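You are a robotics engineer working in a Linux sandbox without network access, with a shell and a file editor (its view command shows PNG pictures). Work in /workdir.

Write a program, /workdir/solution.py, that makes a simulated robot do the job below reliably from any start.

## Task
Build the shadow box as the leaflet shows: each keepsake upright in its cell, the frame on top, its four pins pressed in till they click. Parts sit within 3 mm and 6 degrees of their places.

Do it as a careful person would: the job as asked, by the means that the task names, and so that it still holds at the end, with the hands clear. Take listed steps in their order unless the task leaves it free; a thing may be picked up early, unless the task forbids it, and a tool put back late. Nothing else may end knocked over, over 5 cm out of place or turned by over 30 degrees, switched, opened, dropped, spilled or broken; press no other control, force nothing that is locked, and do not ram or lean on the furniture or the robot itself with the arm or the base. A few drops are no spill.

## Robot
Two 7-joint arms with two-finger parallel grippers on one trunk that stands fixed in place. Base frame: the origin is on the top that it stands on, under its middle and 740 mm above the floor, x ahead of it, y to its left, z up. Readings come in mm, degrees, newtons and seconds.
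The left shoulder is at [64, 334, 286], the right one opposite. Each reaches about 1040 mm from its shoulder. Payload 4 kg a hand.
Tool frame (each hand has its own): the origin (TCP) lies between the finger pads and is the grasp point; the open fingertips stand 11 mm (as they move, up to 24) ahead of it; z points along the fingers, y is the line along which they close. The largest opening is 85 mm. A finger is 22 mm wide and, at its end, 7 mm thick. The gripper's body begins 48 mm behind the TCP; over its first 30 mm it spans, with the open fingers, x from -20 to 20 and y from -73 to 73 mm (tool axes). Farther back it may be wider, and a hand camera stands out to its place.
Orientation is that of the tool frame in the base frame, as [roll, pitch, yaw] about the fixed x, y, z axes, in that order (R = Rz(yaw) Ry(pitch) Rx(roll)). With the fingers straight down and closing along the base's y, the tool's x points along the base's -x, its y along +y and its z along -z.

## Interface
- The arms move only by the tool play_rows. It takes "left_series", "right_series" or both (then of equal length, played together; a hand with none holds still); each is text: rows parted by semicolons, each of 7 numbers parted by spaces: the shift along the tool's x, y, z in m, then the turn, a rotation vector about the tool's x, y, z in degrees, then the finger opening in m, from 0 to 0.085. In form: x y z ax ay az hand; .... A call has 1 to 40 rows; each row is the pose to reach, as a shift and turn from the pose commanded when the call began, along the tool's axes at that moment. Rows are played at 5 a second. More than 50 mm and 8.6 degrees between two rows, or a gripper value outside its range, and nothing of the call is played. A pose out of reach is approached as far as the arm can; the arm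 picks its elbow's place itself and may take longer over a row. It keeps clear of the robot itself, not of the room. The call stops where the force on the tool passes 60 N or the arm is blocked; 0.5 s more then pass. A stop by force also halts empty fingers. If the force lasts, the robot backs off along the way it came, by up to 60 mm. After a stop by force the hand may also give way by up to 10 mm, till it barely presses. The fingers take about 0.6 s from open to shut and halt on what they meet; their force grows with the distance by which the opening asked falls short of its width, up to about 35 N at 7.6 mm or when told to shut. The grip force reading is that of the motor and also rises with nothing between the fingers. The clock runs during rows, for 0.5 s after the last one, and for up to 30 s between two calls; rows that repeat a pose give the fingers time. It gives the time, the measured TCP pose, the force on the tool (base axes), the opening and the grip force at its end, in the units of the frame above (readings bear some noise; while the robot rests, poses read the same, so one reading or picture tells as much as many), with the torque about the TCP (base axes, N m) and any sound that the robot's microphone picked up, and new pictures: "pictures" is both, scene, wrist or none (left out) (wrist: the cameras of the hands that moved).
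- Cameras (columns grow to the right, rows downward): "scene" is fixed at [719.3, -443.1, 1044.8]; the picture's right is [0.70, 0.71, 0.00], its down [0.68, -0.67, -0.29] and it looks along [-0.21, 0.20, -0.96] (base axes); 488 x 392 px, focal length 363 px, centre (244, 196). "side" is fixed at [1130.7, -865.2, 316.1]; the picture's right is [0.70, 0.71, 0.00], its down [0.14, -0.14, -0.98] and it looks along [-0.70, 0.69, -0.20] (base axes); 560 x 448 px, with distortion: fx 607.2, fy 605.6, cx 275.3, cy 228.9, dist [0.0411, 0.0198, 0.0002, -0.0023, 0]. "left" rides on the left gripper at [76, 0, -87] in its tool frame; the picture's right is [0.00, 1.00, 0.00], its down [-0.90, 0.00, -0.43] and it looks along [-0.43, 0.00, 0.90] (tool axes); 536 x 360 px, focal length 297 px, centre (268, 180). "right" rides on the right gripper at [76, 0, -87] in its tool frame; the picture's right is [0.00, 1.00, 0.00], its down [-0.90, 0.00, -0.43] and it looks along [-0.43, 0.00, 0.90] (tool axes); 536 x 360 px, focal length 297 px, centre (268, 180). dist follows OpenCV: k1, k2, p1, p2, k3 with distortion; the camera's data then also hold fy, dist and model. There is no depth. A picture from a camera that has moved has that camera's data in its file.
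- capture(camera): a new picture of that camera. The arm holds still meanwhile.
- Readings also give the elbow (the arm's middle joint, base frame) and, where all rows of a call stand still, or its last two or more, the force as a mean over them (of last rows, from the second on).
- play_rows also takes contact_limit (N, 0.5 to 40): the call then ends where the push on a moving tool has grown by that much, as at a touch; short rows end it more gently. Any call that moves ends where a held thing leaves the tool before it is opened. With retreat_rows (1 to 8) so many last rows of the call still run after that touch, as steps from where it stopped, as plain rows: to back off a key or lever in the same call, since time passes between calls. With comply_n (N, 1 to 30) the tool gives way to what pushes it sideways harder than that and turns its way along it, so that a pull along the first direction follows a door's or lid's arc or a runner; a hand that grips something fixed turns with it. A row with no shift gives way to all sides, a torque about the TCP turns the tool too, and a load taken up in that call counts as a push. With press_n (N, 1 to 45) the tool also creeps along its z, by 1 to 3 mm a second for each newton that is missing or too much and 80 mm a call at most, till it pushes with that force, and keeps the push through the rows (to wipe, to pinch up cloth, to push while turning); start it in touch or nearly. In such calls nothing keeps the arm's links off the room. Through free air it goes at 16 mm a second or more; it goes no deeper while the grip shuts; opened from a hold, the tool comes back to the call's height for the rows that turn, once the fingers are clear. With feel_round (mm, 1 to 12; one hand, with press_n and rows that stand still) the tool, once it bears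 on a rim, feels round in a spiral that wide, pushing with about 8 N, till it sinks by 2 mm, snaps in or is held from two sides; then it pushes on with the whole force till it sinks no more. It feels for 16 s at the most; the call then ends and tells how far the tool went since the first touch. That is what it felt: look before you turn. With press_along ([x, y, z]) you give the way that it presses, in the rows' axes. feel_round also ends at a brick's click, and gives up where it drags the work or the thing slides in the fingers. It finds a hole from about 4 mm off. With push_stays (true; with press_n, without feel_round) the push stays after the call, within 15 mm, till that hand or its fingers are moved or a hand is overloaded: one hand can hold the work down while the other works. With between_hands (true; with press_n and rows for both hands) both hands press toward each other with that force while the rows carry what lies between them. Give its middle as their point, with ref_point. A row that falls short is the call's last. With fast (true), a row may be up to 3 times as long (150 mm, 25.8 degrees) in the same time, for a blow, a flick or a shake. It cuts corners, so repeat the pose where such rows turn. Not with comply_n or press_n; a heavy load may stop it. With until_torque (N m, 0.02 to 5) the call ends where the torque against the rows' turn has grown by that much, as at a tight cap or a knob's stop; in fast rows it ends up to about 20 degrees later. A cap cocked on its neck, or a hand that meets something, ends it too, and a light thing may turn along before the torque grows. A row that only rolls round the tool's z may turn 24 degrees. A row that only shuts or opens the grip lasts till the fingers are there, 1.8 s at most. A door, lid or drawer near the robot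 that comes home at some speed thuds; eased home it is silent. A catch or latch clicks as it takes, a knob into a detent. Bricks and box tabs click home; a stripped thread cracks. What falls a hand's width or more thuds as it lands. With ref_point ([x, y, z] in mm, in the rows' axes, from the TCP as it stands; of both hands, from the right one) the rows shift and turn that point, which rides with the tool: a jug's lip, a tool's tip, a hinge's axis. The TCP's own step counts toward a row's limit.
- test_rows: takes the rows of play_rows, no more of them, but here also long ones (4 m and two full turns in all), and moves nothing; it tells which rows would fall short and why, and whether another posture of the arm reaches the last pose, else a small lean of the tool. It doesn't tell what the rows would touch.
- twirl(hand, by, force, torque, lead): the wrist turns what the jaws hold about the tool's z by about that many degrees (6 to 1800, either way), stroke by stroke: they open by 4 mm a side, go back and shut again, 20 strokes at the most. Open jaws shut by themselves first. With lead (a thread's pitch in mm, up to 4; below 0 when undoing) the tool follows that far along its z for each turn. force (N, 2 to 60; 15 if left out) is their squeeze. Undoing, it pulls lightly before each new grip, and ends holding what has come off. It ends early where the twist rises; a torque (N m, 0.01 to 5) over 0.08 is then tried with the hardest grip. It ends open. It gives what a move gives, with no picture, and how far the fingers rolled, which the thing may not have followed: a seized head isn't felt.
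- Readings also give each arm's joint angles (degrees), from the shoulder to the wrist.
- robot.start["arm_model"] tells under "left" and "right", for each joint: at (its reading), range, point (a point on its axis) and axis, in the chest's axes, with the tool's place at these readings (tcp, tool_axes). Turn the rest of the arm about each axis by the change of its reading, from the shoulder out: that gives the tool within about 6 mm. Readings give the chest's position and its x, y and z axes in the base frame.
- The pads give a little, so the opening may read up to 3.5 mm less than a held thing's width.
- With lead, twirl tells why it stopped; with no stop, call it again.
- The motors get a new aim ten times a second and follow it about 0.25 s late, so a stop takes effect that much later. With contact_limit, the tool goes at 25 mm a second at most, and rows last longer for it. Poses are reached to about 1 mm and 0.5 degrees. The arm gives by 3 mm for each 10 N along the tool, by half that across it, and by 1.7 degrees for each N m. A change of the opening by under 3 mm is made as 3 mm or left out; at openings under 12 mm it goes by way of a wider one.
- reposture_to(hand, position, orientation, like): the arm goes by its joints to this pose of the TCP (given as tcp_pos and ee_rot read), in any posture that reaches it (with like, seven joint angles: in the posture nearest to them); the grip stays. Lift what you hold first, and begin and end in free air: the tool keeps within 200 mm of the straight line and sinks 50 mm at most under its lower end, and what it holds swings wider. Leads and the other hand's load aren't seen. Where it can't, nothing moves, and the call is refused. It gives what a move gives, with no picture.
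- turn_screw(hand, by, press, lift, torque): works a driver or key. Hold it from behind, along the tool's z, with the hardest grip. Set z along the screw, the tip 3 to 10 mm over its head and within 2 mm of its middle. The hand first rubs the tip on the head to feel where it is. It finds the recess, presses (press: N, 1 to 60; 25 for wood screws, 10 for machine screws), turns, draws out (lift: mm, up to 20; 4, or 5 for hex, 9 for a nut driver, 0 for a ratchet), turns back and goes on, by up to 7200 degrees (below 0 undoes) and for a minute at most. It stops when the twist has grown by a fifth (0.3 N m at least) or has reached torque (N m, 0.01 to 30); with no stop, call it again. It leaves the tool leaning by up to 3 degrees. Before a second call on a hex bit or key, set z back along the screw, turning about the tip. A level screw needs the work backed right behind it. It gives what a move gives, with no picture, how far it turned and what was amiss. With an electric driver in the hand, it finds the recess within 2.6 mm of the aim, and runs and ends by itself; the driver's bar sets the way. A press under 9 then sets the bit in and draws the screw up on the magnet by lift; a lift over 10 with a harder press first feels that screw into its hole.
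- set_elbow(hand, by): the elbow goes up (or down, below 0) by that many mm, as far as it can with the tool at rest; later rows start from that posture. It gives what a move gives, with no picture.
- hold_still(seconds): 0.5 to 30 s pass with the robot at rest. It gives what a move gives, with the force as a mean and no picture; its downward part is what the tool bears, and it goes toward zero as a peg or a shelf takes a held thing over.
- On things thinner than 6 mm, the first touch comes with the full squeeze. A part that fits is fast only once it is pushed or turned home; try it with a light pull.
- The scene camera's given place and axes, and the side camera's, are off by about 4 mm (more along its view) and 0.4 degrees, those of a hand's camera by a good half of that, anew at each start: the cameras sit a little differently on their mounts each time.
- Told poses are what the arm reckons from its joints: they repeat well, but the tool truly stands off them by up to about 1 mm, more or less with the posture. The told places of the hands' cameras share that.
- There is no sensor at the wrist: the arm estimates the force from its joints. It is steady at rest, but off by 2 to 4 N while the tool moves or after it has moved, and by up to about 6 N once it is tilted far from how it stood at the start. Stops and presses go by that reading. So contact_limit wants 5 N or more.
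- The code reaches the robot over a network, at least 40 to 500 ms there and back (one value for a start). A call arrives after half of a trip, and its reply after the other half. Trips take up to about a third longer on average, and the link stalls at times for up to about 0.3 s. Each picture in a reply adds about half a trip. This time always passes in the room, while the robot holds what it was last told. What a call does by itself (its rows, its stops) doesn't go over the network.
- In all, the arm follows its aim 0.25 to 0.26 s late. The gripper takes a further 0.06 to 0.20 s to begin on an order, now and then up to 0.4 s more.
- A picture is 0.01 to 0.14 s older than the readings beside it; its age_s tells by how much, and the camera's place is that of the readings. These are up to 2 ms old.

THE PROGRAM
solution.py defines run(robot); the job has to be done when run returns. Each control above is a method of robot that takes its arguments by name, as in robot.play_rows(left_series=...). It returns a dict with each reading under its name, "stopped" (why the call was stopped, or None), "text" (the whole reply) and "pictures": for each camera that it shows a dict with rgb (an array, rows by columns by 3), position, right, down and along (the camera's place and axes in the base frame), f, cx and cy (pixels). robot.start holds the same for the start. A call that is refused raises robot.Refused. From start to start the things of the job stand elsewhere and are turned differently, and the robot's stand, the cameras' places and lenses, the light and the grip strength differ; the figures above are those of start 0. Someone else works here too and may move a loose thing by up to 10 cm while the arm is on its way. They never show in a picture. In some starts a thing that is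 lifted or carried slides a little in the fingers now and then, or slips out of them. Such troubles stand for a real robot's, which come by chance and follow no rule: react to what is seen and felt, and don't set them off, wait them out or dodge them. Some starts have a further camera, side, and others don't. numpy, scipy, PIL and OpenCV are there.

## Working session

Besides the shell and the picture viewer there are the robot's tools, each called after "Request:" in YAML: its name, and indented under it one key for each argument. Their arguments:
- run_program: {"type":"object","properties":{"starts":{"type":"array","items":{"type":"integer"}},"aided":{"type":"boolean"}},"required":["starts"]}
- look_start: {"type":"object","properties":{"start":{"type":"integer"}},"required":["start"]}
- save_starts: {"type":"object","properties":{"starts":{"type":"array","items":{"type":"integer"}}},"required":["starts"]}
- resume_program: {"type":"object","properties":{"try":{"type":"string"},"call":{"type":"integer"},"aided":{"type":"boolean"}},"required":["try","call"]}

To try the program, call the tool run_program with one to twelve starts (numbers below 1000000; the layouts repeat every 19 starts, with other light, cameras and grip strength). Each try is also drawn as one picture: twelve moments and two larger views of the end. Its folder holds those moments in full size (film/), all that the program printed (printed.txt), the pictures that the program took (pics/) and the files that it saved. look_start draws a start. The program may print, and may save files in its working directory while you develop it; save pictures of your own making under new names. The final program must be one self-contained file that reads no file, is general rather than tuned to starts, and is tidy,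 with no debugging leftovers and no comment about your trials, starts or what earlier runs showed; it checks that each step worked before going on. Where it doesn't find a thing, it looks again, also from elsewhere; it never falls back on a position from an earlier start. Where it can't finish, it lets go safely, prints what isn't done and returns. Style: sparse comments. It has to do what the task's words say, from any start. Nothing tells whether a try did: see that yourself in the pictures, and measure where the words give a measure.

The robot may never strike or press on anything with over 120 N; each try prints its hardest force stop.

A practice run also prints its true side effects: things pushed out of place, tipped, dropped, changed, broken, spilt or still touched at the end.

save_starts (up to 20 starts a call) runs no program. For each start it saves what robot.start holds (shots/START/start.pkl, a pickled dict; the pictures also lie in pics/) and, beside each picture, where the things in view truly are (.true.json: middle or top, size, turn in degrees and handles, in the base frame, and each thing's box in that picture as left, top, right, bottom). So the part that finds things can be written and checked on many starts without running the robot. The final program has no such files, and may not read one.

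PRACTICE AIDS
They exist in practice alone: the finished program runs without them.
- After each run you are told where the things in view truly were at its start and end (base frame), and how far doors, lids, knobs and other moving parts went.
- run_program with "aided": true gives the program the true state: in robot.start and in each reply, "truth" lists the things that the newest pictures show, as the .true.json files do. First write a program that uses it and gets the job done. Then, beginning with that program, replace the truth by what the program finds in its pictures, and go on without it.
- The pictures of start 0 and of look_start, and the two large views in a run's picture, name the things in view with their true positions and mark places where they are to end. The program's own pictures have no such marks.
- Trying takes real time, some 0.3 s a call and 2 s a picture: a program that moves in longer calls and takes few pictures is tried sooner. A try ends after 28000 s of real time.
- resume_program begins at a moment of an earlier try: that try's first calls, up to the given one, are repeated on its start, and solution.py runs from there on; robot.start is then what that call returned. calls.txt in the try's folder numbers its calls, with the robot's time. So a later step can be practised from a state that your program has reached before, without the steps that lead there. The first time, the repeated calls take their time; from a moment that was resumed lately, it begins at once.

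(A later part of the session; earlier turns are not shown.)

```bash
cd /workdir && sed -n 1,450p src/f_job.py
```

```text
# ---------------------------------------------------------------- the job

class Job(Bench):

    def __init__(self, robot):
        super().__init__(robot)
        self.rack, self.lengthwise, self.filled = None, 0., []
        self.pressed = self.laid = 0

    def steps(self):
        return [("finding the case", self.begin),
                ("setting up the left camera", partial(self.calibrate, self.left)),
                ("setting up the right camera", partial(self.calibrate, self.right)),
                ("finding the kit", self.survey),
                *((f"a {size} divider", partial(self.fit_divider, k)) for k, size in enumerate(("long", "long", "short", "short"))),
                *(("the " + tile.name, partial(self.fit_tile, tile, cell)) for tile, cell in zip(TILES, CELLS)),
                ("the frame", self.fit_frame),
                *(("a pin", self.fit_pin) for _ in HOLES)]

    def begin(self):
        self.left.move(at_height(self.left.aim, 380))
        self.left.reposture(PARKED["left"])
        self.right.reposture(READY["right"])
        self.working = self.right
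        self.find_case()
        self.find_board([self.views[0], self.views[1]])

    def survey(self):
        list(self.scan([k for k in range(4) if k not in self.views]))
        self.find_board([self.views[0], self.views[1]])
        racks = search(RACK, [self.views[2], self.views[3]], BENCH, RACK_TOP - 8, 2., range(-90, 90, 3))
        self.rack = np.median([T[:3, 3] for T in racks], 0)
        log('rack', self.rack)

    # ---- dividers

    def find_dividers(self, length):
        """Lengths and poses of those that stand in the rack; it looks on till it sees one of this length, or all if one is lost."""
        standing = []
        for yaw, distance in ((270, 220), (90, 220), (270, 320), (90, 320)):
            view = self.look_at(self.rack, distance, [yaw], -3, 150)
            self.mask(view, self.rack)
            standing += [(n, T) for n, T in standing_dividers(view, around(shift(*self.rack), distance / 2))
                         if not covers(Box(self.case, 99, 87), T[:3, 3])]
            log('dividers', [(n, info(T)) for n, T in standing])
            if not self.lost and any(n == length for n, _ in standing):
                break
        return standing

    def find_stray(self, k, standing, anywhere):
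        """Looks for a divider outside the rack and its grooves: where one was last let go and, if asked, all over."""
        def strays(views, box):
            for view, body in product(views, known):
                view.hide(body, margin=2)
            return strays_in(views, box, SLOTS[k][0])

        def places():
            yield from self.lost
            for view in self.scan() if anywhere else ():
                yield from (fit.pose for fit in strays([view], BENCH)[:2] if fit.score > 0.25)

        tried = []
        frame = FRAME.spot(next(self.scan([3])), BENCH, [27])
        self.look_at_case(300)
        known = [apply(frame.pose, body) for body in FRAME.bodies if frame.score > 0.4]
        known += [apply(T, Divider(n).bodies[0]) for n, T in standing + [(n, self.case @ raised(S, WALL - RIM)) for n, S in SLOTS[:k]]]
        for T in places():
            if all(apart(T, other) > 40 for other in tried):
                tried.append(T)
                self.use(self.right)
                views = [self.look_at(T[:3, 3], 230, yaw_of(T) + np.add(side, (0, -20, 20)), 0, 150) for side in (90, -90)]
                fit = strays(views, around(T, 140))[0]
                log('  stray', info(T), '->', info(fit.pose), fit.part.on_edge, fit.score)
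                if fit.score > 0.35:
                    return fit.part, fit.part.upright(views, fit.pose)
        return None, None

    def take_standing(self, part, T, grasp):
        arm = self.working
        T = min((T @ turn(z=a) for a in (0, 180)), key=lambda T: self.effort(arm, T @ grasp))
        arm.travel(raised(T @ grasp, 30), self.carry, 18)
        fit = Fit(part, [arm.look()], T, [1, 2, .1, .1, .1, 1])
        log('  seen', between(T, fit.pose), fit.share, fit.count)
        if fit.share < 0.35:
            raise Setback("it is no longer where it was")
        self.take(fit.pose @ grasp, 3, 15, bulky=True)
        arm.move(raised(arm.aim, 14), stride=6)

    def make_room(self, T, pinch):
        """Shut fingers touch the middle of a flat divider and open there, which eases aside what stands close by.

        Tells how much higher it lies than it was seen.
        """
        arm = self.working
        middle = raised(pinch @ shift((inv(pinch) @ T)[0, 3]), 5.3)
        start = min((middle @ shift(0, y) for y in (0, -3, 3)), key=lambda P: self.clash(raised(P, 2), 8))
        arm.travel(raised(start, 40), self.carry, 0)
        arm.move(raised(start, 10), stride=4, contact_limit=8)
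        arm.move(at_height(start, fingertip(0)), stride=1.5, contact_limit=6)
        higher = arm.at[2, 3] - middle[2, 3]
        st(arm, 'touched %.1f' % higher)
        if higher > 6:
            raise Setback("something is in the way of the fingers")
        for opening in (12, 20, 28, 38):
            arm.move(raised(middle, higher + 2), opening)
            st(arm, 'spread')
        arm.move(raised(middle, higher + 40), 34, stride=8)
        return higher

    def take_flat(self, part, T, grasp, standing):
        """The right hand lifts the divider by its edges and passes it to the left, which takes it by its faces."""
        left, right = self.left, self.right
        others, options = [Box(P, n / 2, 3.5) for n, P in standing], []
        for pinch in part.pinches():
            goals = [T @ pinch.pose, PASSING @ pinch.pose]
            cost = pinch.cost + 3 * self.clash(raised(goals[0], 2), 34, others) - goals[0][2, 3] / 8
            options.append((cost + sum(self.effort(right, goal) for goal in goals), right, pinch, goals))
        _, goals = self.choose(options)
        higher = self.make_room(T, goals[0]) if T[2, 3] < 18 else 0
        right.travel(raised(goals[0], higher + 35), 0 if higher else self.carry, 34)
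        held = inv(self.take(raised(goals[0], higher), 26, 8, squeeze=6, bulky=True)) @ raised(T, higher)
        right.travel(goals[1], self.carry)
        taking = right.at @ held @ grasp
        left.travel(taking @ shift(z=-45), 0, 22)
        if not (left.move(taking, stride=5, contact_limit=8) and left.grip(0) > 1.5):
            left.grip(22)
            left.move(taking @ shift(z=-45))
            left.travel(PARKED["left"], exactly=False)
            raise Setback("it was not passed to the left hand")
        st(left, 'passed')
        right.grip(40)
        right.move(right.aim @ shift(z=-60))
        self.source, left.bulky, right.bulky = self.case @ shift(0, 81, 26) @ grasp, True, False
        self.use(left)

    def take_divider(self, k, grasp):
        """One that has strayed comes first, as it may be in the way, unless it lies at the foot of its twin."""
        self.use(self.right)
        length = SLOTS[k][0]
        standing = self.find_dividers(length)
        racked = [T for n, T in standing if n == length]
        part, T = self.find_stray(k, standing, not racked) if self.lost or not racked else (None, None)
        self.lost = [T] if part else []
        if racked and (not part or T[2, 3] < 18 and min(apart(T, twin) for twin in racked) < 45):
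            return self.take_standing(Divider(length, 18), racked[0], grasp)
        if not part:
            raise Setback("it is not to be seen")
        if part.on_edge:
            self.take_standing(part, T, grasp)
        else:
            self.take_flat(part, T, grasp, standing)
        self.lost = []

    def fit_divider(self, k):
        length, slot = SLOTS[k]
        grasp = shift(length / 2 - 75, 0, -11) @ pointing(180, 20) @ shift(z=-fingertip(3))
        self.take_divider(k, grasp)
        arm, held = self.working, inv(grasp)
        slot = min((slot @ turn(z=a) for a in (0, 180)),
                   key=lambda S: self.effort(arm, self.case @ S @ grasp) + abs(between(arm.aim @ held, self.case @ S)[5]) / 180)
        near, far = (pose(slot[:3, 3] * side, slot[:3, :3]) for side in (3.16, -3.16))
        wall = near if self.effort(arm, self.case @ near @ grasp) < self.effort(arm, self.case @ far @ grasp) + 2 else far
        for attempt in range(8):
            held = self.hover(slot @ shift(-5, 7, 32), self.square_up(held, wall), Divider(length))
            if self.lower_divider(self.case @ slot @ shift(self.lengthwise), held, (-1) ** attempt):
                return self.release(16)
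        raise Setback("it does not go into its grooves")

    def square_up(self, held, wall):
        """Presses the divider flat on a wall of the case, as it may have slid or turned in the fingers."""
        arm = self.working
        self.hover(wall @ shift(z=26 + 18), held)
        if arm.move(self.case @ wall @ shift(z=26 - 12) @ inv(held), stride=3, contact_limit=12):
            raise Setback("it does not come down on the case")
        st(arm, 'on wall %.1f' % ((arm.at @ held)[2, 3] - RIM - 26))
        pressed = raised(arm.aim, -4)
        arm.play([pressed @ shift(z=18) @ turn(y=a) @ shift(z=-18) for a in (0, 2.4, 2.4, -2, -2, 1.5, 1.5, -1, -1, .5, 0, 0)])
        st(arm, 'rocked %.1f' % ((arm.at @ held)[2, 3] - RIM - 26))
        arm.play([raised(arm.at, -0.7)] * 2)
        st(arm, 'eased %.1f' % ((arm.at @ held)[2, 3] - RIM - 26))
        held = inv(arm.at) @ levelled(arm.at @ held, RIM + 26)
        arm.move(raised(arm.aim, 7), stride=4)
        return held

    def lower_divider(self, slot, held, side):
        """Rolled, one bottom edge finds both grooves and draws the loose case into line. False if it came back up."""
        def tool(across, height, roll=0, along=0):
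            return slot @ shift(along, side * across, height) @ turn(-side * roll) @ shift(0, -side * 1.5, 26) @ inv(held)

        def caught():
            """1 or -1 where that end bears on the rim and tips the hand, else 0."""
            pitch = between(arm.aim, arm.at)[4]
            return np.copysign(1, pitch) * (arm.at[2, 3] - arm.aim[2, 3] + 2 * abs(pitch) > 1.4)

        def short_by():
            return (arm.at @ held)[2, 3] - WALL

        arm = self.working
        arm.move(tool(-0.3, 2, 14))
        arm.through([tool(0.3, -1.5, 14), tool(3, -2.2, 14), tool(3, -2.6, 7), tool(2.6, -3.6)], 0.8, 1.5)
        st(arm, 'entered')
        if end := caught():
            self.lengthwise = np.clip(self.lengthwise - end, -2.5, 2.5)
            slot = slot @ shift(-2 * end)
            arm.through([tool(1.5, -3.2), tool(1.5, -3.2, 0, -end), tool(2.6, -3.6)], 0.6, 1.5)
            st(arm, 'entered again')
        if not caught():
            arm.through([tool(1.9, -6)], 0.8, 1.5)
            arm.move(tool(1.9, -31.5), stride=2, contact_limit=8)
            if 1 < short_by() < 5:
                arm.move(tool(1.9, -32.5), stride=1, contact_limit=14)
            st(arm, 'down %.1f' % short_by())
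            if short_by() < 1.5:
                return True
        arm.move(at_height(arm.aim, self.carry), stride=4)
        return False

    # ---- tiles

    def best_of(self, fits):
        """Score and pose of a tile's best match; it counts less if it floats, or where a close look found nothing."""
        def score(fit):
            gap = min(p[2] - self.level(p) for p in apply(fit.pose, Tile.bodies[0]))
            missed = any(apart(fit.pose, T) < 15 for T in self.false)
            if fit.pose[2, 3] < 24 and any(apart(fit.pose, self.case @ cell) < 25 for cell in self.filled):
                return 0.
            return fit.score / (1 + (max(0, gap - 3) / 4) ** 2) * (0.6 if missed else 1)

        return max(((score(fit), fit.pose) for fit in fits), key=lambda match: match[0], default=(0, None))

    def locate(self, tile):
        """From the views at hand, or else in the free cells and then all over the bench."""
        slack = [5, 5, 1, 1, 1, 8]
        score, T = self.best_of(fit for view in self.views.values() for fit in tile.spot(view, BENCH, [9], 2., slack))
        log('  located', info(T) if score else None, score)
        if score > 0.4:
            return T
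        self.use(self.right)
        view, fits = self.look_at_case(230), []
        for cell in CELLS[TILES.index(tile):]:
            if tile.likest([view], tile.both_ways(self.case @ cell))[0] > 0.5 and (T := self.inspect(tile, cell)) is not None:
                return T
        for view in chain([view], self.scan((0, 2, 4, 1, 5, 3))):
            fits += tile.spot(view, BENCH, [9, 36], 2., slack)
            score, T = self.best_of(fits)
            log('  located', info(T), score)
            if score > 0.45:
                break
        if score < 0.22:
            raise Setback("it is not to be seen")
        return T

    def takes(self, tile, T):
        for arm, grasp in product((self.right, self.left), tile.grasps):
            cost = grasp.cost + 0.5 * (arm is self.left) + 0.3 * (arm is not self.working) + self.effort(arm, T @ grasp.pose)
            if cost < np.inf:
                yield cost + self.clash(T @ grasp.pose, grasp.width + 8), arm, grasp

    def setting(self, arm, grasp, cell):
        """The cost of setting a tile in the cell with this grasp, and the tool's poses for it."""
        goals = [self.case @ P @ grasp.pose for P in (entry(cell, 0, 0, 10), cell)]
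        return fouling(cell, cell @ grasp.pose, grasp.width + 4) / 10 + max(self.effort(arm, T) for T in goals), goals

    def ways_to_cell(self, tile, cell, T):
        options = []
        for cost, arm, grasp in self.takes(tile, T):
            effort, goals = self.setting(arm, grasp, cell)
            options.append((cost + effort, arm, grasp, [T @ grasp.pose] + goals))
        return options

    def afloat(self, T, view):
        """A plate that a grip has narrowed looks farther away, as if it had sunk into its ground."""
        z = max(min(self.level(p) for p in apply(T, Tile.bodies[0])), min(self.level(T[:3, 3]), BOARD_TOP)) + 2.5
        return T if T[2, 3] > z - 1.5 else flat(*view.point_at(view.project(T[:3, 3]), z), yaw_of(T))

    def see_tile(self, tile, T):
        """The tile's pose in a fresh view from close by, where it was last seen at T."""
        view, slack, in_case = self.working.look(), [3, 3, 4, 8, 8, 6], self.level(T[:3, 3]) == self.case[2, 3]
        self.mask(view, T[:3, 3])
        self.false = [P for P in self.false if apart(P, T) > 15]
        fits = [tile.match([view], T, slack)]
        if self.best_of(fits)[0] < 0.6:
            fits += tile.spot(view, around(T, 70), [T[2, 3] - 5, T[2, 3] + 3], 1., slack)
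        score, seen = self.best_of(fits)
        log('  seen', info(seen), score)
        if score > (0.25 if in_case else 0.48):
            return tile.nearest(seen if in_case else self.afloat(seen, view), T)
        if in_case and tile.likest([view], [T])[0] > 0.6:
            return T
        self.false.append(T)
        raise Setback("it is no longer where it was")

    def take_tile(self, tile, T, ways):
        """Takes the tile by the best of the ways that there are from its pose; tells the grasp and the tool's goal."""
        for _ in range(5):
            grasp, goals = self.choose(ways(T))
            arm, over = self.working, raised(goals[0], 35)
            arm.travel(over, self.carry if apart(over, arm.aim) > 30 else 0, 70)
            before, T = T, self.see_tile(tile, T)
            change = between(before, T)
            if norm(change[:3]) < 5 and norm(change[3:]) < 5:
                play = next((play for play in (12, 8) if self.clash(T @ grasp.pose, grasp.width + play) == 0), 6)
                self.take(T @ grasp.pose, grasp.width, play, brittle=tile.brittle)
                return grasp, goals[-1]
        raise Setback("its place cannot be made out")

    def wedged(self, T):
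        """Whether the plate of a tile reaches into the far end of the bar."""
        top, x, y = self.boxes()[1]
        p = apply(inv(top) @ T, edges_of(rectangle(54, 46), 0, 4)[:, :3])
        return T[2, 3] < 18 and np.min([x - p[:, 0], p[:, 0] - 40, y - np.abs(p[:, 1])], 0).max() > 4.5

    def plate_grasp(self, T):
        """The tool's pose round a tile's plate on the board, the jaws closing along the bar."""
        yaw = yaw_of(self.board) + wrap(yaw_of(T) - yaw_of(self.board), 90)
        return flat(*T[:2, 3], BOARD_TOP + 0.3, yaw) @ shift(0, -6) @ pointing(90) @ shift(z=-fingertip(54))

    def wriggle(self, hold):
        """The hands draw apart while the right one twists the plate to and fro. True once the pull has gone."""
        def pull():
            return (left.force - right.force) @ along / 2

        left, right, along = self.left, self.right, self.board[:3, 0]
        start, pivot = raised(right.aim, -2), shift(*(right.at[:3, 3] + self.board[:3, :3] @ (-14, 24, 0)))
        for gap, twists in ((18, ()), (36, ()), (36, (-8, -16, -22, -16, -8, 0, 8, 16, 8, 0))):
            drawn = shift(*along * gap / 2)
            way = [drawn @ pivot @ turn(z=a) @ inv(pivot) @ start for a in twists] or right.line(drawn @ start, stride=2)
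            if not self.play_both(left.line(inv(drawn) @ hold, stride=2), way):
                return False
            st(right, 'pull %.1f' % pull())
            if pull() < 5:
                return right.holds()
        return False

    def work_loose(self, tile, T):
        """Frees a wedged tile while the left hand holds the bar, and lays it on the board."""
        left, right = self.left, self.right
        x, y, _ = self.bare_spots(next(self.scan([0])), 42)[0]
        hold = self.board @ shift(-50, 122.5, BAR_TOP - BOARD_TOP - 9) @ pointing(0, -25) @ shift(z=-fingertip(24))
        right.travel(raised(self.plate_grasp(T), 45), self.carry, 70)
        T, freed = self.see_tile(tile, T), False
        if not self.wedged(T):
            return
        aside = shift(-40, 110, 120) @ hold
        try:
            left.travel(aside, 0, 34)
            left.travel(raised(hold, 20), self.carry)
            if not (left.move(hold, stride=3, contact_limit=8) and left.grip(10) > 19):
                raise Setback("the bar cannot be held")
            for _ in range(10):
                right.travel(raised(self.plate_grasp(T), 22), 0, 64)
                right.move(self.plate_grasp(T), stride=3, contact_limit=8)
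                right.grip(57)
                freed = right.grip(51.5) > 52.2 and self.wriggle(hold)
                if freed:
                    right.rise(right.aim[2, 3] + 30, 4)
                    break
                self.play_both(left.line(hold, stride=2), right.line(right.at, stride=2))
                right.grip(64)
                right.rise(right.aim[2, 3] + 45, 4)
                right.travel(raised(self.plate_grasp(T), 45), 0, 70)
                T = self.see_tile(tile, T)
                if not self.wedged(T):
                    return
        finally:
            if left.holds():
                left.move(hold, stride=2)
            left.grip(34)
            left.travel(aside, self.carry, exactly=False)
            left.travel(PARKED["left"], exactly=False)
            self.views = {}
        if not freed:
            raise Setback("it is wedged in the bar")
        self.lay(shift(x, y, BOARD_TOP + 0.8) @ pointing(yaw_of(right.aim @ DOWN)) @ shift(z=-fingertip(54)))

    def bring_near(self, tile, cell, T):
        """A tile that no hand takes to its cell with ease is first laid out on the board. Tells its pose."""
        direct = min((way[0] for way in self.ways_to_cell(tile, cell, T)), default=np.inf) + len(self.failed)
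        if direct < 4:
            return T
        spots = self.bare_spots(next(self.scan([0])), 42)
        easy = sorted(((grasp.cost + self.setting(arm, grasp, cell)[0], arm, grasp)
                       for arm, grasp in product((self.right, self.left), tile.grasps)), key=lambda way: way[0])[:6]
        ends = [(min(cost + self.effort(arm, P @ grasp.pose) for cost, arm, grasp in easy), P)
                for P in (flat(x, y, z + 2.5, yaw) for (x, y, z), yaw in product(spots, range(0, 360, 30)))]

        def ways(T):
            return self.transfers(T, self.takes(tile, T), ends)

        log('  relay', direct, min((way[0] for way in ways(T)), default=np.inf), np.array(spots).round().tolist())
        if min((way[0] for way in ways(T)), default=np.inf) > direct - 1:
            return T
        grasp, goal = self.take_tile(tile, T, ways)
        self.lay(goal)
        return goal @ inv(grasp.pose)

    def set_tile(self, tile, cell, grasp):
        """One corner dips into the cell and slides into the cell's corner; the tile is levelled there and lowered."""
        def tool(place, opening=grasp.width):
            T = place @ inv(held)
            return self.case @ raised(T, fouling(cell, T, opening))

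        arm, held = self.working, inv(grasp.pose)
        for _ in range(5):
            held = self.hover(entry(cell, -3.5, 13, 10), held, tile)
            arm.move(tool(entry(cell, -3.5, 3, 10)), stride=3)
            arm.through([tool(entry(cell, *stop)) for stop in ((-3.5, -6.5, 10), (3.5, -6.5, 10), (2, -6.5, 10), (2, -7, 0))], 1.5, 2)
            st(arm, 'entered')
            if arm.at[2, 3] - arm.aim[2, 3] < 2:
                low = at_height(entry(cell, 2, 0, 0), cell[2, 3] + 0.5) @ inv(held)
                drop = fouling(cell, raised(cell, 0.5) @ inv(held), grasp.width + 4)
                goal = self.case @ raised(low, min(drop, 16))
                arm.move(goal, stride=3, contact_limit=6)
                st(arm, 'down %.0f, short by %.1f' % (drop, arm.at[2, 3] - goal[2, 3]))
                if (arm.at @ held)[2, 3] < max(WALL - 12, (goal @ held)[2, 3] + 3):
                    return self.release(grasp.width + 4)
            arm.move(raised(arm.aim, 22), stride=3)
        raise Setback("it does not go into its cell")

    def inspect(self, tile, cell):
        """The pose in which the tile has come to rest in this cell, or None."""
        view = self.look_at((self.case @ cell)[:3, 3], 170)
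        if not self.see_case(view):
            self.regain_case(view)
            view = self.look_at((self.case @ cell)[:3, 3], 170)
        likeness, T = tile.in_cell(view, self.case @ cell)
        log('  rests', between(self.case @ cell, T), likeness)
        return T if likeness > 0.5 else None

    def fit_tile(self, tile, cell):
        def seated(T):
            return norm(between(self.case @ cell, tile.nearest(T, self.case @ cell))) < 6

        T = self.locate(tile)
        if self.wedged(T):
            self.work_loose(tile, T)
            T = self.locate(tile)
        for _ in range(3):
            if not seated(T):
                T = self.bring_near(tile, cell, T)
                self.set_tile(tile, cell, self.take_tile(tile, T, partial(self.ways_to_cell, tile, cell))[0])
            T = self.inspect(tile, cell)
            if T is None:
                break
            if seated(T):
                return self.filled.append(cell)
        raise Setback("it does not lie flat in its cell")
```

```bash
cd /workdir && for r in 136_start140 136_start141 136_start144 136_start147 136_start148; do echo == $r; grep -nE "peck|^.* in -?[0-9]|stirred|pressed|SETBACK" runs/$r/log.txt | cut -c1-170 | tail -45; done
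```

```text
== 136_start140
219:SETBACK the bottle it slipped out of the fingers 
334:   peck 4.5 at [ 463.3 -106.9   87.9] err [-0.2  0.2 -1.5  0.   0.2 -0.1] F [ 0.7 -0.7  2.5] w 12.80  
335:   in 11.5 at [ 463.2 -106.8   80.9] err [-0.1  0.2 -1.5  0.   0.2 -0.1] F [-0.1 -1.4  4.7] w 12.80  
338:   pressed 7.0 at [ 464.6 -107.5   90.3] err [ 0.4  0.2 -3.  -0.3  0.2  0. ] F [ 0.2 -0.7  4.4] w 0.00  
339:   pressed 6.0 at [ 464.7 -108.6   89.3] err [-0.6  0.  -2.   0.   0.1  0.1] F [ 2.3 -0.8  3.4] w 0.00  
340:   pressed 5.7 at [ 464.8 -108.3   89. ] err [-1.  -0.2 -4.7  0.   0.1  0.1] F [ 1.3 -1.6  8.6] w 0.00  
341:   pressed 4.9 at [ 465.  -107.9   88.2] err [-1.5  0.3 -6.9  0.   0.1  0.1] F [ 0.4 -2.5 12.4] w 0.00  
342:   pressed 0.2 at [ 464.7 -108.7   83.5] err [-2.2  0.3 -5.2 -0.1 -0.   0.1] F [ 1.5 -1.6  8.5] w 0.00  ['heard: snap']
386:   peck 4.6 at [ 657.2 -128.    76.1] err [ 1.2  0.1 -0.8  0.2 -0.1  0. ] F [ 0.2  0.6 -0.4] w 12.80  
387:   in 11.2 at [ 657.2 -128.    69.5] err [ 1.5  0.1 -0.9  0.2 -0.  -0. ] F [-0.2  0.6  1.5] w 12.80  
390:   pressed 7.1 at [ 649.8 -108.8   90.7] err [ 0.3 -0.1 -3.1 -0.1  0.2 -0.1] F [0.3 1.2 2.4] w 0.00  
391:   pressed 6.2 at [ 649.7 -109.4   89.8] err [-0.1  0.2 -2.2  0.   0.  -0.1] F [0.3 1.3 1.8] w 0.00  
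392:   pressed 5.3 at [ 650.1 -108.8   88.9] err [ 0.1  0.6 -4.3 -0.1  0.1 -0.1] F [0.8 0.  4.6] w 0.00  
393:   pressed 5.3 at [ 650.3 -108.6   88.9] err [ 0.8  0.8 -7.3 -0.3  0.2 -0.1] F [ 0.9 -0.2  8.5] w 0.00  
394:   pressed 4.1 at [ 650.3 -109.1   87.7] err [ 1.1  1.2 -9.1 -0.2  0.4 -0.1] F [ 0.5  0.5 12.1] w 0.00  
395:   pressed -0.5 at [ 649.6 -109.3   83.1] err [ 0.8  1.2 -7.5 -0.3  0.2 -0.1] F [ 0.2  0.  11.2] w 0.00  ['heard: snap']
419:   peck 4.7 at [ 648.1 -290.6   77.4] err [ 1.2 -0.5 -0.4 -0.   0.  -0.2] F [0.5 1.9 0.5] w 12.80  
420:   in 10.2 at [ 648.2 -290.8   71.9] err [ 2.5 -0.3 -1.2 -0.   0.2 -0.2] F [-0.1  1.7  3.3] w 12.80  
424:   pressed 7.6 at [ 650.4 -270.8   91.5] err [ 1.   0.1 -3.6  0.1 -0.  -0.1] F [1.4 1.1 4.1] w 0.00  
425:   pressed 6.3 at [ 648.8 -270.4   90.2] err [ 0.5  0.1 -2.3 -0.  -0.   0. ] F [3.1 0.4 1.8] w 0.00  
426:   pressed 5.5 at [ 650.  -271.1   89.4] err [ 0.9  0.3 -4.5  0.1 -0.   0. ] F [ 1.4 -0.1  4.3] w 0.00  
427:   pressed 5.4 at [ 649.9 -270.9   89.3] err [ 1.5  0.2 -7.4  0.1  0.1  0. ] F [ 0.4 -0.3  8.5] w 0.00  
428:   pressed 5.3 at [ 649.8 -270.8   89.2] err [  2.1  -0.1 -10.3   0.2   0.2  -0.1] F [ 0.2 -0.1 12.5] w 0.00  
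429:   pressed 4.6 at [ 649.6 -270.7   88.5] err [  2.5  -0.4 -12.6   0.3   0.4  -0.1] F [ 0.   0.2 16.1] w 0.00  
430:   pressed 4.3 at [ 649.8 -270.8   88.2] err [  3.2  -0.6 -15.3   0.3   0.4  -0.1] F [-0.9  0.1 19.3] w 0.00  
431:   pressed -0.7 at [ 649.2 -270.5   83.2] err [  3.4  -1.  -13.3   0.3   0.6   0. ] F [ 0.1 -0.1 18.2] w 0.00  ['heard: snap']
453:SETBACK a pin it slipped out of the fingers 
470:   peck 5.1 at [ 476.4 -284.    75.7] err [ 0.9 -0.2 -0.1  0.1  0.2  0. ] F [0.2 0.1 2.1] w 12.80  
471:   in 10.8 at [ 476.7 -284.4   70. ] err [ 2.  -0.3 -1.   0.1  0.3  0. ] F [-0.2 -0.3  3.3] w 12.80  
475:   pressed 6.7 at [ 464.3 -267.9   90.3] err [-0.6  0.2 -2.7  0.1 -0.2 -0.1] F [0.2 0.7 5.3] w 0.00  
476:   pressed 6.4 at [ 463.3 -268.8   90. ] err [-0.1 -0.2 -2.4  0.1 -0.1 -0.1] F [-0.3  1.3  2.8] w 0.00  
477:   pressed 5.3 at [ 463.6 -268.3   88.9] err [-0.1 -0.6 -4.3  0.2 -0.2 -0. ] F [-0.1 -0.1  7. ] w 0.00  
478:   pressed 5.2 at [ 463.6 -268.2   88.8] err [-0.4 -0.6 -7.2  0.3 -0.3 -0. ] F [-0.6 -0.3 12.9] w 0.00  
479:   pressed 4.6 at [ 464.1 -267.8   88.2] err [-1.4 -0.7 -9.6  0.3 -0.4 -0. ] F [-2.  -0.4 19.1] w 0.00  
480:   pressed -0.5 at [ 462.4 -268.5   83.1] err [-0.9 -0.4 -7.5  0.2 -0.4 -0.1] F [-0.5  1.1 14.2] w 0.00  ['heard: snap']
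== 136_start141
308:   peck 4.5 at [ 613.5 -136.9   76.8] err [ 1.3 -0.  -0.7  0.3  0.1 -0.2] F [-0.4  1.   1.5] w 12.90  
309:   in 10.5 at [ 613.6 -137.3   70.8] err [ 2.1 -0.2 -1.5  0.3  0.3 -0.3] F [-0.4  0.   4.9] w 12.90  
312:   pressed 6.7 at [ 604.6 -119.1   90.5] err [ 0.5  0.6 -2.7  0.2  0.1 -0.1] F [2.3 0.4 4.6] w 0.00  
313:   pressed 5.8 at [ 602.9 -119.3   89.6] err [ 0.   0.5 -1.8  0.1 -0.  -0. ] F [ 0.9 -1.1  2.5] w 0.00  
314:   pressed 5.7 at [ 603.  -119.1   89.5] err [ 0.2  0.5 -4.7 -0.   0.2 -0. ] F [ 0.2 -1.1  7. ] w 0.00  
315:   pressed 5.4 at [ 603.3 -118.8   89.2] err [ 0.8  0.8 -7.4 -0.   0.2 -0. ] F [-0.6 -1.4  9.9] w 0.00  
316:   pressed 4.6 at [ 603.4 -119.2   88.4] err [ 1.3  1.4 -9.6 -0.1  0.4 -0. ] F [-1.  -1.8 14.1] w 0.00  
317:   pressed 3.8 at [ 603.3 -119.3   87.6] err [  1.7   2.  -11.8  -0.2   0.4  -0. ] F [-0.8 -1.7 16.4] w 0.00  
318:   pressed 3.6 at [ 603.3 -119.3   87.4] err [  2.1   2.6 -14.6  -0.2   0.5  -0. ] F [-1.3 -1.8 19.8] w 0.00  
319:   pressed -0.9 at [ 602.6 -120.    82.9] err [  1.7   3.  -13.1  -0.3   0.5  -0. ] F [ 0.3 -2.2 19. ] w 0.00  ['heard: snap']
358:   peck 5.2 at [ 435.4 -129.4   76.5] err [ 0.7 -0.  -0.3  0.1 -0.  -0.3] F [1.1 1.4 3.9] w 12.90  
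359:   in 11.1 at [ 435.7 -129.4   70.6] err [ 1.7  0.1 -1.   0.1  0.1 -0.3] F [0.4 0.9 6.2] w 12.90  
362:   pressed 6.7 at [ 418.4 -118.9   90.3] err [ 0.1  0.4 -2.7 -0.   0.   0.2] F [ 0.2 -1.7  6.9] w 0.00  
363:   pressed 5.8 at [ 417.8 -121.1   89.4] err [-1.  -0.1 -1.8  0.  -0.1  0.3] F [ 1.2 -1.5  3.9] w 0.00  
364:   pressed 5.4 at [ 417.9 -120.    89. ] err [-1.3  0.1 -4.4 -0.2 -0.2  0.3] F [ 0.7 -3.  10.1] w 0.00  
365:   pressed 4.9 at [ 418.3 -119.6   88.5] err [-1.6  1.2 -6.9 -0.3 -0.2  0.3] F [ 0.1 -2.9 14.7] w 0.00  
366:   pressed 3.8 at [ 418.2 -119.9   87.4] err [-2.1  2.  -8.8 -0.5 -0.3  0.3] F [ 0.5 -3.1 18.4] w 0.00  
367:   pressed -0.8 at [ 417.3 -120.7   82.8] err [-2.3  1.6 -7.2 -0.4 -0.3  0.3] F [ 1.1 -2.3 15.9] w 0.00  ['heard: snap']
393:   peck 4.5 at [ 600.1 -300.2   77.6] err [ 1.5 -0.1 -0.3  0.2  0.3 -0. ] F [0.1 0.7 3.4] w 12.90  
394:   in 10.3 at [ 600.1 -299.9   71.8] err [ 2.7 -0.2 -0.5  0.1  0.5 -0.1] F [-0.7  0.6  5.7] w 12.90  
398:   pressed 7.5 at [ 603.4 -281.    90.9] err [ 0.5  0.  -3.5  0.1  0.1 -0.1] F [-0.8 -1.1  6.4] w 0.00  
399:   pressed 6.6 at [ 603.7 -281.4   90. ] err [ 1.1  0.2 -2.6  0.1  0.1 -0.1] F [ 0.5 -0.8  4.3] w 0.00  
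400:   pressed 5.7 at [ 604.4 -281.5   89.1] err [ 2.1  0.3 -4.7  0.2  0.2 -0. ] F [-0.4 -0.8  7.6] w 0.00  
401:   pressed 5.6 at [ 604.  -281.4   89. ] err [ 2.8  0.4 -7.6  0.2  0.4 -0. ] F [-0.3 -1.4 10.9] w 0.00  
402:   pressed 5.3 at [ 604.  -281.    88.7] err [  3.4   0.1 -10.3   0.1   0.6  -0. ] F [-0.1 -1.8 15.5] w 0.00  
403:   pressed 4.8 at [ 604.2 -281.1   88.2] err [  4.1  -0.3 -12.8   0.1   0.6  -0. ] F [-1.2 -1.6 20.2] w 0.00  
404:   pressed 4.4 at [ 603.9 -281.    87.8] err [  4.8  -0.8 -15.4   0.1   0.8  -0. ] F [-0.5 -2.2 23.3] w 0.00  
405:   pressed -0.3 at [ 603.6 -281.4   83.1] err [  5.1  -0.8 -13.7   0.2   1.   -0. ] F [ 1.2 -2.2 21.8] w 0.00  ['heard: snap']
449:   peck 4.9 at [ 421.8 -300.3   77.2] err [ 0.9 -0.1 -0.7 -0.2  0.1  0.1] F [3.3 1.4 3.3] w 12.90  
450:   in 11.3 at [ 421.8 -300.1   70.8] err [ 1.5 -0.  -0.7 -0.1  0.1  0.2] F [1.7 0.3 4.8] w 12.90  
454:   pressed 6.7 at [ 418.3 -280.9   90.3] err [ 0.1 -0.1 -2.7 -0.2  0.2 -0.1] F [-0.4  0.2  8.5] w 0.00  
455:   pressed 5.7 at [ 418.1 -280.8   89.3] err [-0.2 -0.5 -1.7 -0.1  0.2 -0.1] F [0.5 0.  6.1] w 0.00  
456:   pressed 5.4 at [ 417.9 -280.4   89. ] err [-0.4 -0.3 -4.4 -0.1  0.1 -0.1] F [ 0.3 -0.1 10.7] w 0.00  
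457:   pressed 4.6 at [ 418.4 -279.9   88.2] err [-1.4 -0.  -6.6 -0.1  0.1 -0.1] F [-1.1 -0.3 15.5] w 0.00  
458:   pressed 0.1 at [ 417.6 -280.8   83.7] err [-1.5 -0.1 -5.1 -0.1 -0.1 -0.2] F [ 0.6  1.6 12.4] w 0.00  ['heard: snap']
== 136_start144
208:SETBACK the lighthouse it slipped out of the fingers 
407:   peck 5.0 at [ 576.7 -113.7   76.6] err [ 0.9 -0.2 -0.3  0.2 -0.2  0.1] F [-0.2  2.5  2.4] w 12.80  
408:   in 11.4 at [ 576.5 -114.    70.2] err [ 1.4 -0.5 -0.7  0.2 -0.1  0.1] F [-1.1  1.7  3.5] w 12.80  
412:   pressed 6.5 at [567.  -95.6  90. ] err [ 0.9 -0.4 -2.5 -0.1  0.1 -0. ] F [-1.   1.1  5. ] w 0.00  
413:   pressed 5.7 at [566.6 -96.8  89.2] err [ 0.  -0.2 -1.7 -0.   0.  -0. ] F [-2.5  1.   3.8] w 0.00  
414:   pressed 5.6 at [566.8 -96.2  89.1] err [-0.1  0.2 -4.6 -0.2  0.1 -0. ] F [-3.  -0.2  8.7] w 0.00  
415:   pressed 5.5 at [567.5 -96.   89. ] err [ 0.6  1.  -7.5 -0.2  0.2 -0. ] F [-3.3  0.  11.7] w 0.00  
416:   pressed 3.9 at [567.1 -96.2  87.4] err [ 0.9  1.6 -8.9 -0.3  0.3 -0. ] F [-3.2 -0.3 15. ] w 0.00  
417:   pressed -0.7 at [565.3 -96.8  82.8] err [-0.2  0.9 -7.3 -0.3  0.2  0.1] F [-3.5 -2.  13.2] w 0.00  ['heard: snap']
456:   peck 5.1 at [ 425.2 -131.    75.8] err [ 0.9  0.2 -0.2  0.   0.   0.1] F [0.6 1.2 1.7] w 12.80  
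457:   in 11.0 at [ 425.1 -131.1   69.9] err [ 1.9  0.  -0.5  0.   0.1  0.1] F [0.  1.2 4.2] w 12.80  
460:   pressed 6.7 at [ 408.  -120.9   90.2] err [-0.1  0.7 -2.7 -0.1  0.1  0.2] F [-1.6  0.4  5.8] w 0.00  
461:   pressed 5.8 at [ 407.6 -121.5   89.3] err [-1.1  0.6 -1.8 -0.2  0.   0.3] F [ 0.5 -1.   3.8] w 0.00  
462:   pressed 5.4 at [ 407.4 -120.7   88.9] err [-1.   1.  -4.4 -0.3 -0.1  0.3] F [-0.3 -2.   9. ] w 0.00  
463:   pressed 4.3 at [ 407.9 -121.3   87.8] err [-1.6  1.4 -6.3 -0.3 -0.1  0.3] F [-1.  -1.7 12.9] w 0.00  
464:   pressed 3.6 at [ 407.6 -120.8   87.1] err [-1.7  2.1 -8.6 -0.4 -0.2  0.3] F [-0.1 -2.3 17.1] w 0.00  
465:   pressed -0.7 at [ 407.3 -121.6   82.8] err [-2.   2.  -7.3 -0.5 -0.2  0.3] F [ 0.6 -2.6 13.9] w 0.00  ['heard: snap']
490:   peck 4.7 at [ 595.3 -300.2   75.3] err [ 1.   0.1 -1.  -0.1 -0.3 -0.2] F [-0.4  0.4  3.2] w 12.80  
491:   in 7.4 at [ 595.6 -300.1   72.6] err [ 5.1  0.3 -2.4 -0.   0.1 -0.3] F [-1.4 -1.3 11.1] w 12.80  
492:   stirred 7.6 at [ 595.8 -300.1   72.4] err [ 3.4  0.6 -1.8  0.   0.4 -0.1] F [-1.2  0.  10.1] w 12.80  
493:   stirred 7.5 at [ 595.8 -299.2   72.5] err [ 4.   0.5 -1.  -0.1  0.4 -0.2] F [ 0.5  0.1 10.1] w 12.80  
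494:   stirred 7.6 at [ 595.3 -299.2   72.4] err [ 3.8  0.  -1.   0.   0.3 -0. ] F [-0.8  0.   8.2] w 12.80  
498:   pressed 4.9 at [ 594.9 -278.4   88.6] err [-0.4 -0.3 -0.9  0.1 -0.1 -0.2] F [-1.2  1.3  0.1] w 0.00  
499:   pressed 4.9 at [ 594.7 -279.8   88.6] err [ 0.3  0.2 -0.9  0.2 -0.1 -0.2] F [-1.2  1.2 -0.5] w 0.00  
500:   pressed 1.4 at [ 593.9 -278.8   85.1] err [-0.2  0.  -0.4  0.1 -0.1 -0.2] F [-1.3  0.1  0.4] w 0.00  
501:   pressed -1.4 at [ 594.  -278.8   82.3] err [-0.7 -0.4 -0.6  0.1 -0.1 -0.2] F [-1.8  0.4  0.8] w 0.00  
502:   pressed -4.7 at [ 594.4 -280.3   79. ] err [-0.2  0.5 -0.3  0.1 -0.1 -0.2] F [-1.1 -0.6  0.1] w 0.00  
503:SETBACK a pin not in its hole
533:   peck 5.4 at [ 594.4 -298.5   77.4] err [ 0.4 -0.4 -0.5  0.1 -0.1  0. ] F [-1.3  1.8  4.2] w 12.80  
534:   in 11.6 at [ 594.6 -298.4   71.2] err [ 1.2 -0.2 -0.7  0.2 -0.1  0.1] F [-3.3  1.9  5.6] w 12.80  
535:SETBACK a pin it cannot be brought to a hole 
541:   pressed 6.6 at [ 595.5 -279.7   90.2] err [ 0.4  0.6 -2.6 -0.   0.1 -0.1] F [-1.  -0.9  4.6] w 0.00  
542:   pressed 5.6 at [ 594.4 -279.6   89.2] err [ 0.4  0.9 -1.6 -0.1  0.1 -0.1] F [-0.4 -0.5  4.2] w 0.00  
543:   pressed 5.5 at [ 594.7 -279.5   89.1] err [ 0.5  1.1 -4.5 -0.   0.2 -0.1] F [-1.1 -0.4  7.7] w 0.00  
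544:   pressed 4.5 at [ 595.5 -279.1   88.1] err [ 1.4  0.7 -6.5 -0.1  0.3 -0. ] F [-1.6 -1.5 11.9] w 0.00  
545:   pressed 0.8 at [ 594.4 -279.3   84.4] err [ 1.3  0.5 -5.8 -0.   0.3 -0. ] F [-1.3 -1.  10.5] w 0.00  
546:   pressed -0.7 at [ 594.3 -279.6   82.9] err [ 1.2  0.8 -7.3  0.1  0.3 -0.1] F [-2.3 -0.4 12.1] w 0.00  ['heard: snap']
579:   peck 5.0 at [ 441.8 -322.1   76.9] err [ 1.   0.2 -0.2  0.1  0.2 -0.1] F [0.  1.  3.8] w 12.80  
580:   in 10.5 at [ 441.8 -322.5   71.4] err [ 2.2  0.1 -1.2  0.1  0.5 -0.1] F [-1.4  0.5  7. ] w 12.80  
584:   pressed 6.5 at [ 436.  -303.6   90.1] err [-0.7 -1.2 -2.5  0.   0.  -0. ] F [-2.  1.  7.] w 0.00  
585:   pressed 5.9 at [ 434.6 -303.4   89.5] err [-0.2 -1.1 -1.9  0.   0.1 -0. ] F [-2.7 -0.5  4.7] w 0.00  
586:   pressed 5.7 at [ 435.  -303.8   89.3] err [-0.1 -1.3 -4.7  0.   0.1 -0. ] F [-3.8  0.1 11.2] w 0.00  
587:   pressed 5.2 at [ 435.6 -303.4   88.8] err [-0.9 -1.8 -7.2  0.1  0.  -0. ] F [-3.6 -0.3 15.8] w 0.00  
588:   pressed 4.2 at [ 434.7 -303.4   87.8] err [-0.9 -1.7 -9.2  0.1 -0.1 -0. ] F [-4.1  0.3 20.3] w 0.00  
589:   pressed -0.6 at [ 434.4 -303.2   83. ] err [-0.8 -1.4 -7.4  0.1  0.1 -0. ] F [-4.4 -1.5 18. ] w 0.00  ['heard: snap']
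== 136_start147
303:   stirred 7.7 at [ 591.3 -112.2   84.6] err [ 0.2 -0.3 -2.8  0.1 -0.   0.1] F [-0.6  2.5  3.5] w 12.80  
304:   stirred 9.2 at [ 591.5 -112.    83.1] err [ 0.5 -0.3 -2.5  0.1 -0.   0.1] F [-0.3  1.4  3.7] w 12.80  
305:   stirred 10.5 at [ 591.4 -111.9   81.8] err [ 0.5 -0.4 -2.5 -0.   0.2  0.1] F [0.4 1.3 4. ] w 12.80  
308:   pressed 6.8 at [ 593.6 -111.7   90.5] err [ 1.   0.6 -2.8  0.3  0.1 -0.2] F [1.4 0.9 4.1] w 0.00  
309:   pressed 5.7 at [ 592.7 -112.6   89.4] err [ 0.8  0.7 -1.7  0.1  0.2 -0.2] F [1.9 0.9 2.2] w 0.00  
310:   pressed 5.6 at [ 592.9 -112.5   89.3] err [ 0.8  0.8 -4.6  0.1  0.3 -0.2] F [0.8 0.9 6.5] w 0.00  
311:   pressed 5.1 at [ 593.3 -112.1   88.8] err [ 1.5  1.1 -7.1  0.   0.3 -0.2] F [-0.6 -0.6 10.8] w 0.00  
312:   pressed 4.6 at [ 592.8 -112.5   88.3] err [ 1.9  1.4 -9.6 -0.1  0.5 -0.2] F [ 1.2  1.  12. ] w 0.00  
313:   pressed 3.9 at [ 593.2 -112.    87.6] err [  2.5   1.6 -11.9  -0.2   0.5  -0.2] F [ 0.2  0.5 16.5] w 0.00  
314:   pressed 3.3 at [ 593.1 -112.2   87. ] err [  3.1   1.9 -14.3  -0.3   0.7  -0.2] F [-0.2  0.  19.1] w 0.00  
315:   pressed -1.4 at [ 592.5 -112.5   82.3] err [  3.2   1.9 -12.6  -0.3   0.7  -0.2] F [ 1.2  1.4 17.6] w 0.00  ['heard: snap']
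330:   peck 3.9 at [ 431.5 -121.6   86.7] err [ 0.3  0.1 -2.1 -0.2  0.1 -0.2] F [1.3 2.7 3.6] w 12.80  
331:   peck 0.9 at [ 432.9 -122.8   86.5] err [ 0.1  0.3  0.  -0.2  0.1 -0.2] F [ 1.1  2.1 -0.3] w 12.80 stopped in row 9 (right hand): the force on the tool changed by a
332:   peck 3.2 at [ 434.3 -125.1   84. ] err [-0.3 -0.2 -0.  -0.1  0.1 -0.1] F [ 1.6  1.  -5.6] w 12.80 stopped in row 10 (right hand): the force on the tool changed by 
333:   peck 4.4 at [ 431.3 -121.9   82.8] err [-0.2 -0.2 -1.6 -0.2  0.2 -0.1] F [ 2.1  2.  -3.9] w 12.80  
334:   peck 4.1 at [ 434.3 -121.6   83.1] err [ 0.2 -0.  -1.9 -0.2  0.2 -0.2] F [ 0.9  1.8 -4.7] w 12.80  
335:   peck 2.7 at [ 431.6 -124.4   84.5] err [ 0.1  0.5 -3.3 -0.2  0.1 -0.2] F [ 0.2  2.6 -1.4] w 12.80  
336:   peck -5.9 at [ 436.6 -126.6   93.1] err [-0.7  0.4 -0.  -0.2  0.1 -0.2] F [-0.3  1.2 -0.6] w 12.80 stopped in row 3 (right hand): the force on the tool changed by 
337:SETBACK a pin it does not sit in the fingers as it should 
354:   peck 6.3 at [ 426.2 -120.    86.5] err [ 0.5  0.2  0.2 -0.1  0.2  0. ] F [ 0.9  1.1 -0.7] w 12.80  
355:   in 10.8 at [ 426.6 -119.7   82. ] err [ 0.2  0.6 -2.2 -0.1  0.1  0. ] F [-0.3  0.   2.5] w 12.80  
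358:   pressed 5.9 at [ 427.7 -119.8   90.3] err [-0.3  1.1 -1.9 -0.1 -0.1 -0.3] F [2.  1.5 2.8] w 0.00  
359:   pressed 5.9 at [ 427.6 -119.8   90.3] err [-0.2  1.2 -1.9 -0.1 -0.1 -0.3] F [2.  1.6 2.7] w 0.00  
360:   pressed 4.9 at [ 428.2 -120.1   89.3] err [-0.7  1.2 -3.9 -0.1 -0.2 -0.3] F [1.7 0.8 6.6] w 0.00  
361:   pressed 4.2 at [ 428.2 -120.1   88.6] err [-1.2  1.4 -6.2 -0.1 -0.3 -0.3] F [ 1.1  0.7 10.8] w 0.00  
362:   pressed 3.5 at [ 428.  -119.8   87.9] err [-1.5  1.9 -8.5 -0.1 -0.3 -0.3] F [ 0.1  0.4 14.8] w 0.00  
363:   pressed 2.6 at [ 427.9 -119.6   87. ] err [ -1.7   2.6 -10.6  -0.2  -0.5  -0.3] F [ 0.9 -0.4 21.2] w 0.00  
364:   pressed -2.1 at [ 428.  -120.    82.3] err [-2.   3.1 -8.9 -0.4 -0.5 -0.3] F [ 0.  -0.4 16.5] w 0.00  ['heard: snap']
409:   peck 5.9 at [ 598.1 -317.7   76.1] err [ 0.1 -0.  -0.  -0.1  0.1  0. ] F [ 1.   3.2 -0.2] w 12.80  
410:   in 9.0 at [ 598.2 -317.7   73. ] err [ 3.7  0.1 -1.3  0.1  0.5 -0.1] F [-1.4  1.9  6.9] w 12.80  
411:   stirred 11.9 at [ 598.2 -317.6   70.1] err [ 1.   0.  -0.3 -0.   0.3 -0. ] F [1.  2.2 3.9] w 12.80  
415:   pressed 6.3 at [ 603.  -296.4   90. ] err [ 1.3 -0.3 -2.3  0.1  0.3 -0.2] F [0.7 1.3 2.6] w 0.00  
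416:   pressed 5.5 at [ 600.5 -296.6   89.2] err [ 0.8  0.3 -1.5  0.1 -0.   0.2] F [1.8 0.5 2.6] w 0.00  
417:   pressed 5.2 at [ 601.2 -296.3   88.9] err [ 0.7  0.4 -4.2  0.1 -0.   0.2] F [ 0.  -0.1  7.3] w 0.00  
418:   pressed 4.5 at [ 601.9 -296.3   88.2] err [ 1.4 -0.2 -6.5  0.1  0.1  0.2] F [-1.6 -0.3 10.3] w 0.00  
419:   pressed 3.7 at [ 601.1 -296.5   87.4] err [ 1.7 -0.3 -8.7  0.2  0.3  0.2] F [ 0.4 -0.2 13.6] w 0.00  
420:   pressed -1.2 at [ 601.3 -296.6   82.5] err [ 1.9 -0.3 -6.8  0.2  0.2  0.1] F [ 2.   0.6 11.1] w 0.00  ['heard: snap']
456:SETBACK a pin no loose pin is to be seen 
484:SETBACK a pin no loose pin is to be seen 
512:SETBACK a pin no loose pin is to be seen 
540:SETBACK a pin no loose pin is to be seen 
568:SETBACK a pin no loose pin is to be seen 
597:SETBACK a pin no loose pin is to be seen 
625:SETBACK a pin no loose pin is to be seen 
654:SETBACK a pin no loose pin is to be seen 
== 136_start148
54:SETBACK a long divider it slipped out of the fingers 
109:SETBACK a short divider it slipped out of the fingers 
350:   peck 4.1 at [605.9 -98.3  88.4] err [-0.2 -0.4 -1.9 -0.1  0.1  0.2] F [0.5 1.8 2.5] w 12.70  
351:   peck 2.4 at [605.3 -99.6  86.7] err [ 0.4  0.2  0.  -0.1  0.1  0.2] F [-1.4  2.4  0.6] w 12.70 stopped in row 10 (right hand): the force on the tool changed by as 
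352:   peck 1.5 at [ 602.7 -101.    85.9] err [ 0.7 -0.5  0.  -0.1  0.2  0.2] F [-0.2  2.1  0.1] w 12.70 stopped in row 10 (right hand): the force on the tool changed by 
353:   peck 5.6 at [605.1 -98.2  81.8] err [-0.1 -1.  -0.4 -0.1  0.1  0.2] F [-2.3  2.2 -0.2] w 12.70  
354:   in 6.1 at [605.3 -98.2  81.3] err [ 0.1 -0.9 -0.  -0.1  0.1  0.2] F [-1.9  2.2 -0.2] w 12.70 stopped in row 5 (right hand): the force on the tool changed by as muc
355:   stirred 6.1 at [605.5 -98.2  81.3] err [ 0.2 -0.7 -4.  -0.1  0.1  0.2] F [-4.7  1.   5.7] w 12.70  
356:   stirred 5.8 at [606.2 -98.1  81.6] err [ 0.8 -0.3 -4.3 -0.1  0.3  0.2] F [-2.8  1.2  5. ] w 12.70  
357:   stirred 5.8 at [606.4 -98.   81.6] err [ 1.  -0.3 -4.  -0.1  0.3  0.2] F [-3.   1.   5.7] w 12.70  
372:SETBACK a pin the case is not to be seen 
411:SETBACK a pin it is no longer where it was 
441:SETBACK a pin something is in the way of the fingers 
471:SETBACK a pin something is in the way of the fingers 
528:SETBACK a pin it is no longer where it was 
557:SETBACK a pin it is no longer where it was 
586:SETBACK a pin it is no longer where it was 
615:SETBACK a pin it is no longer where it was 
```

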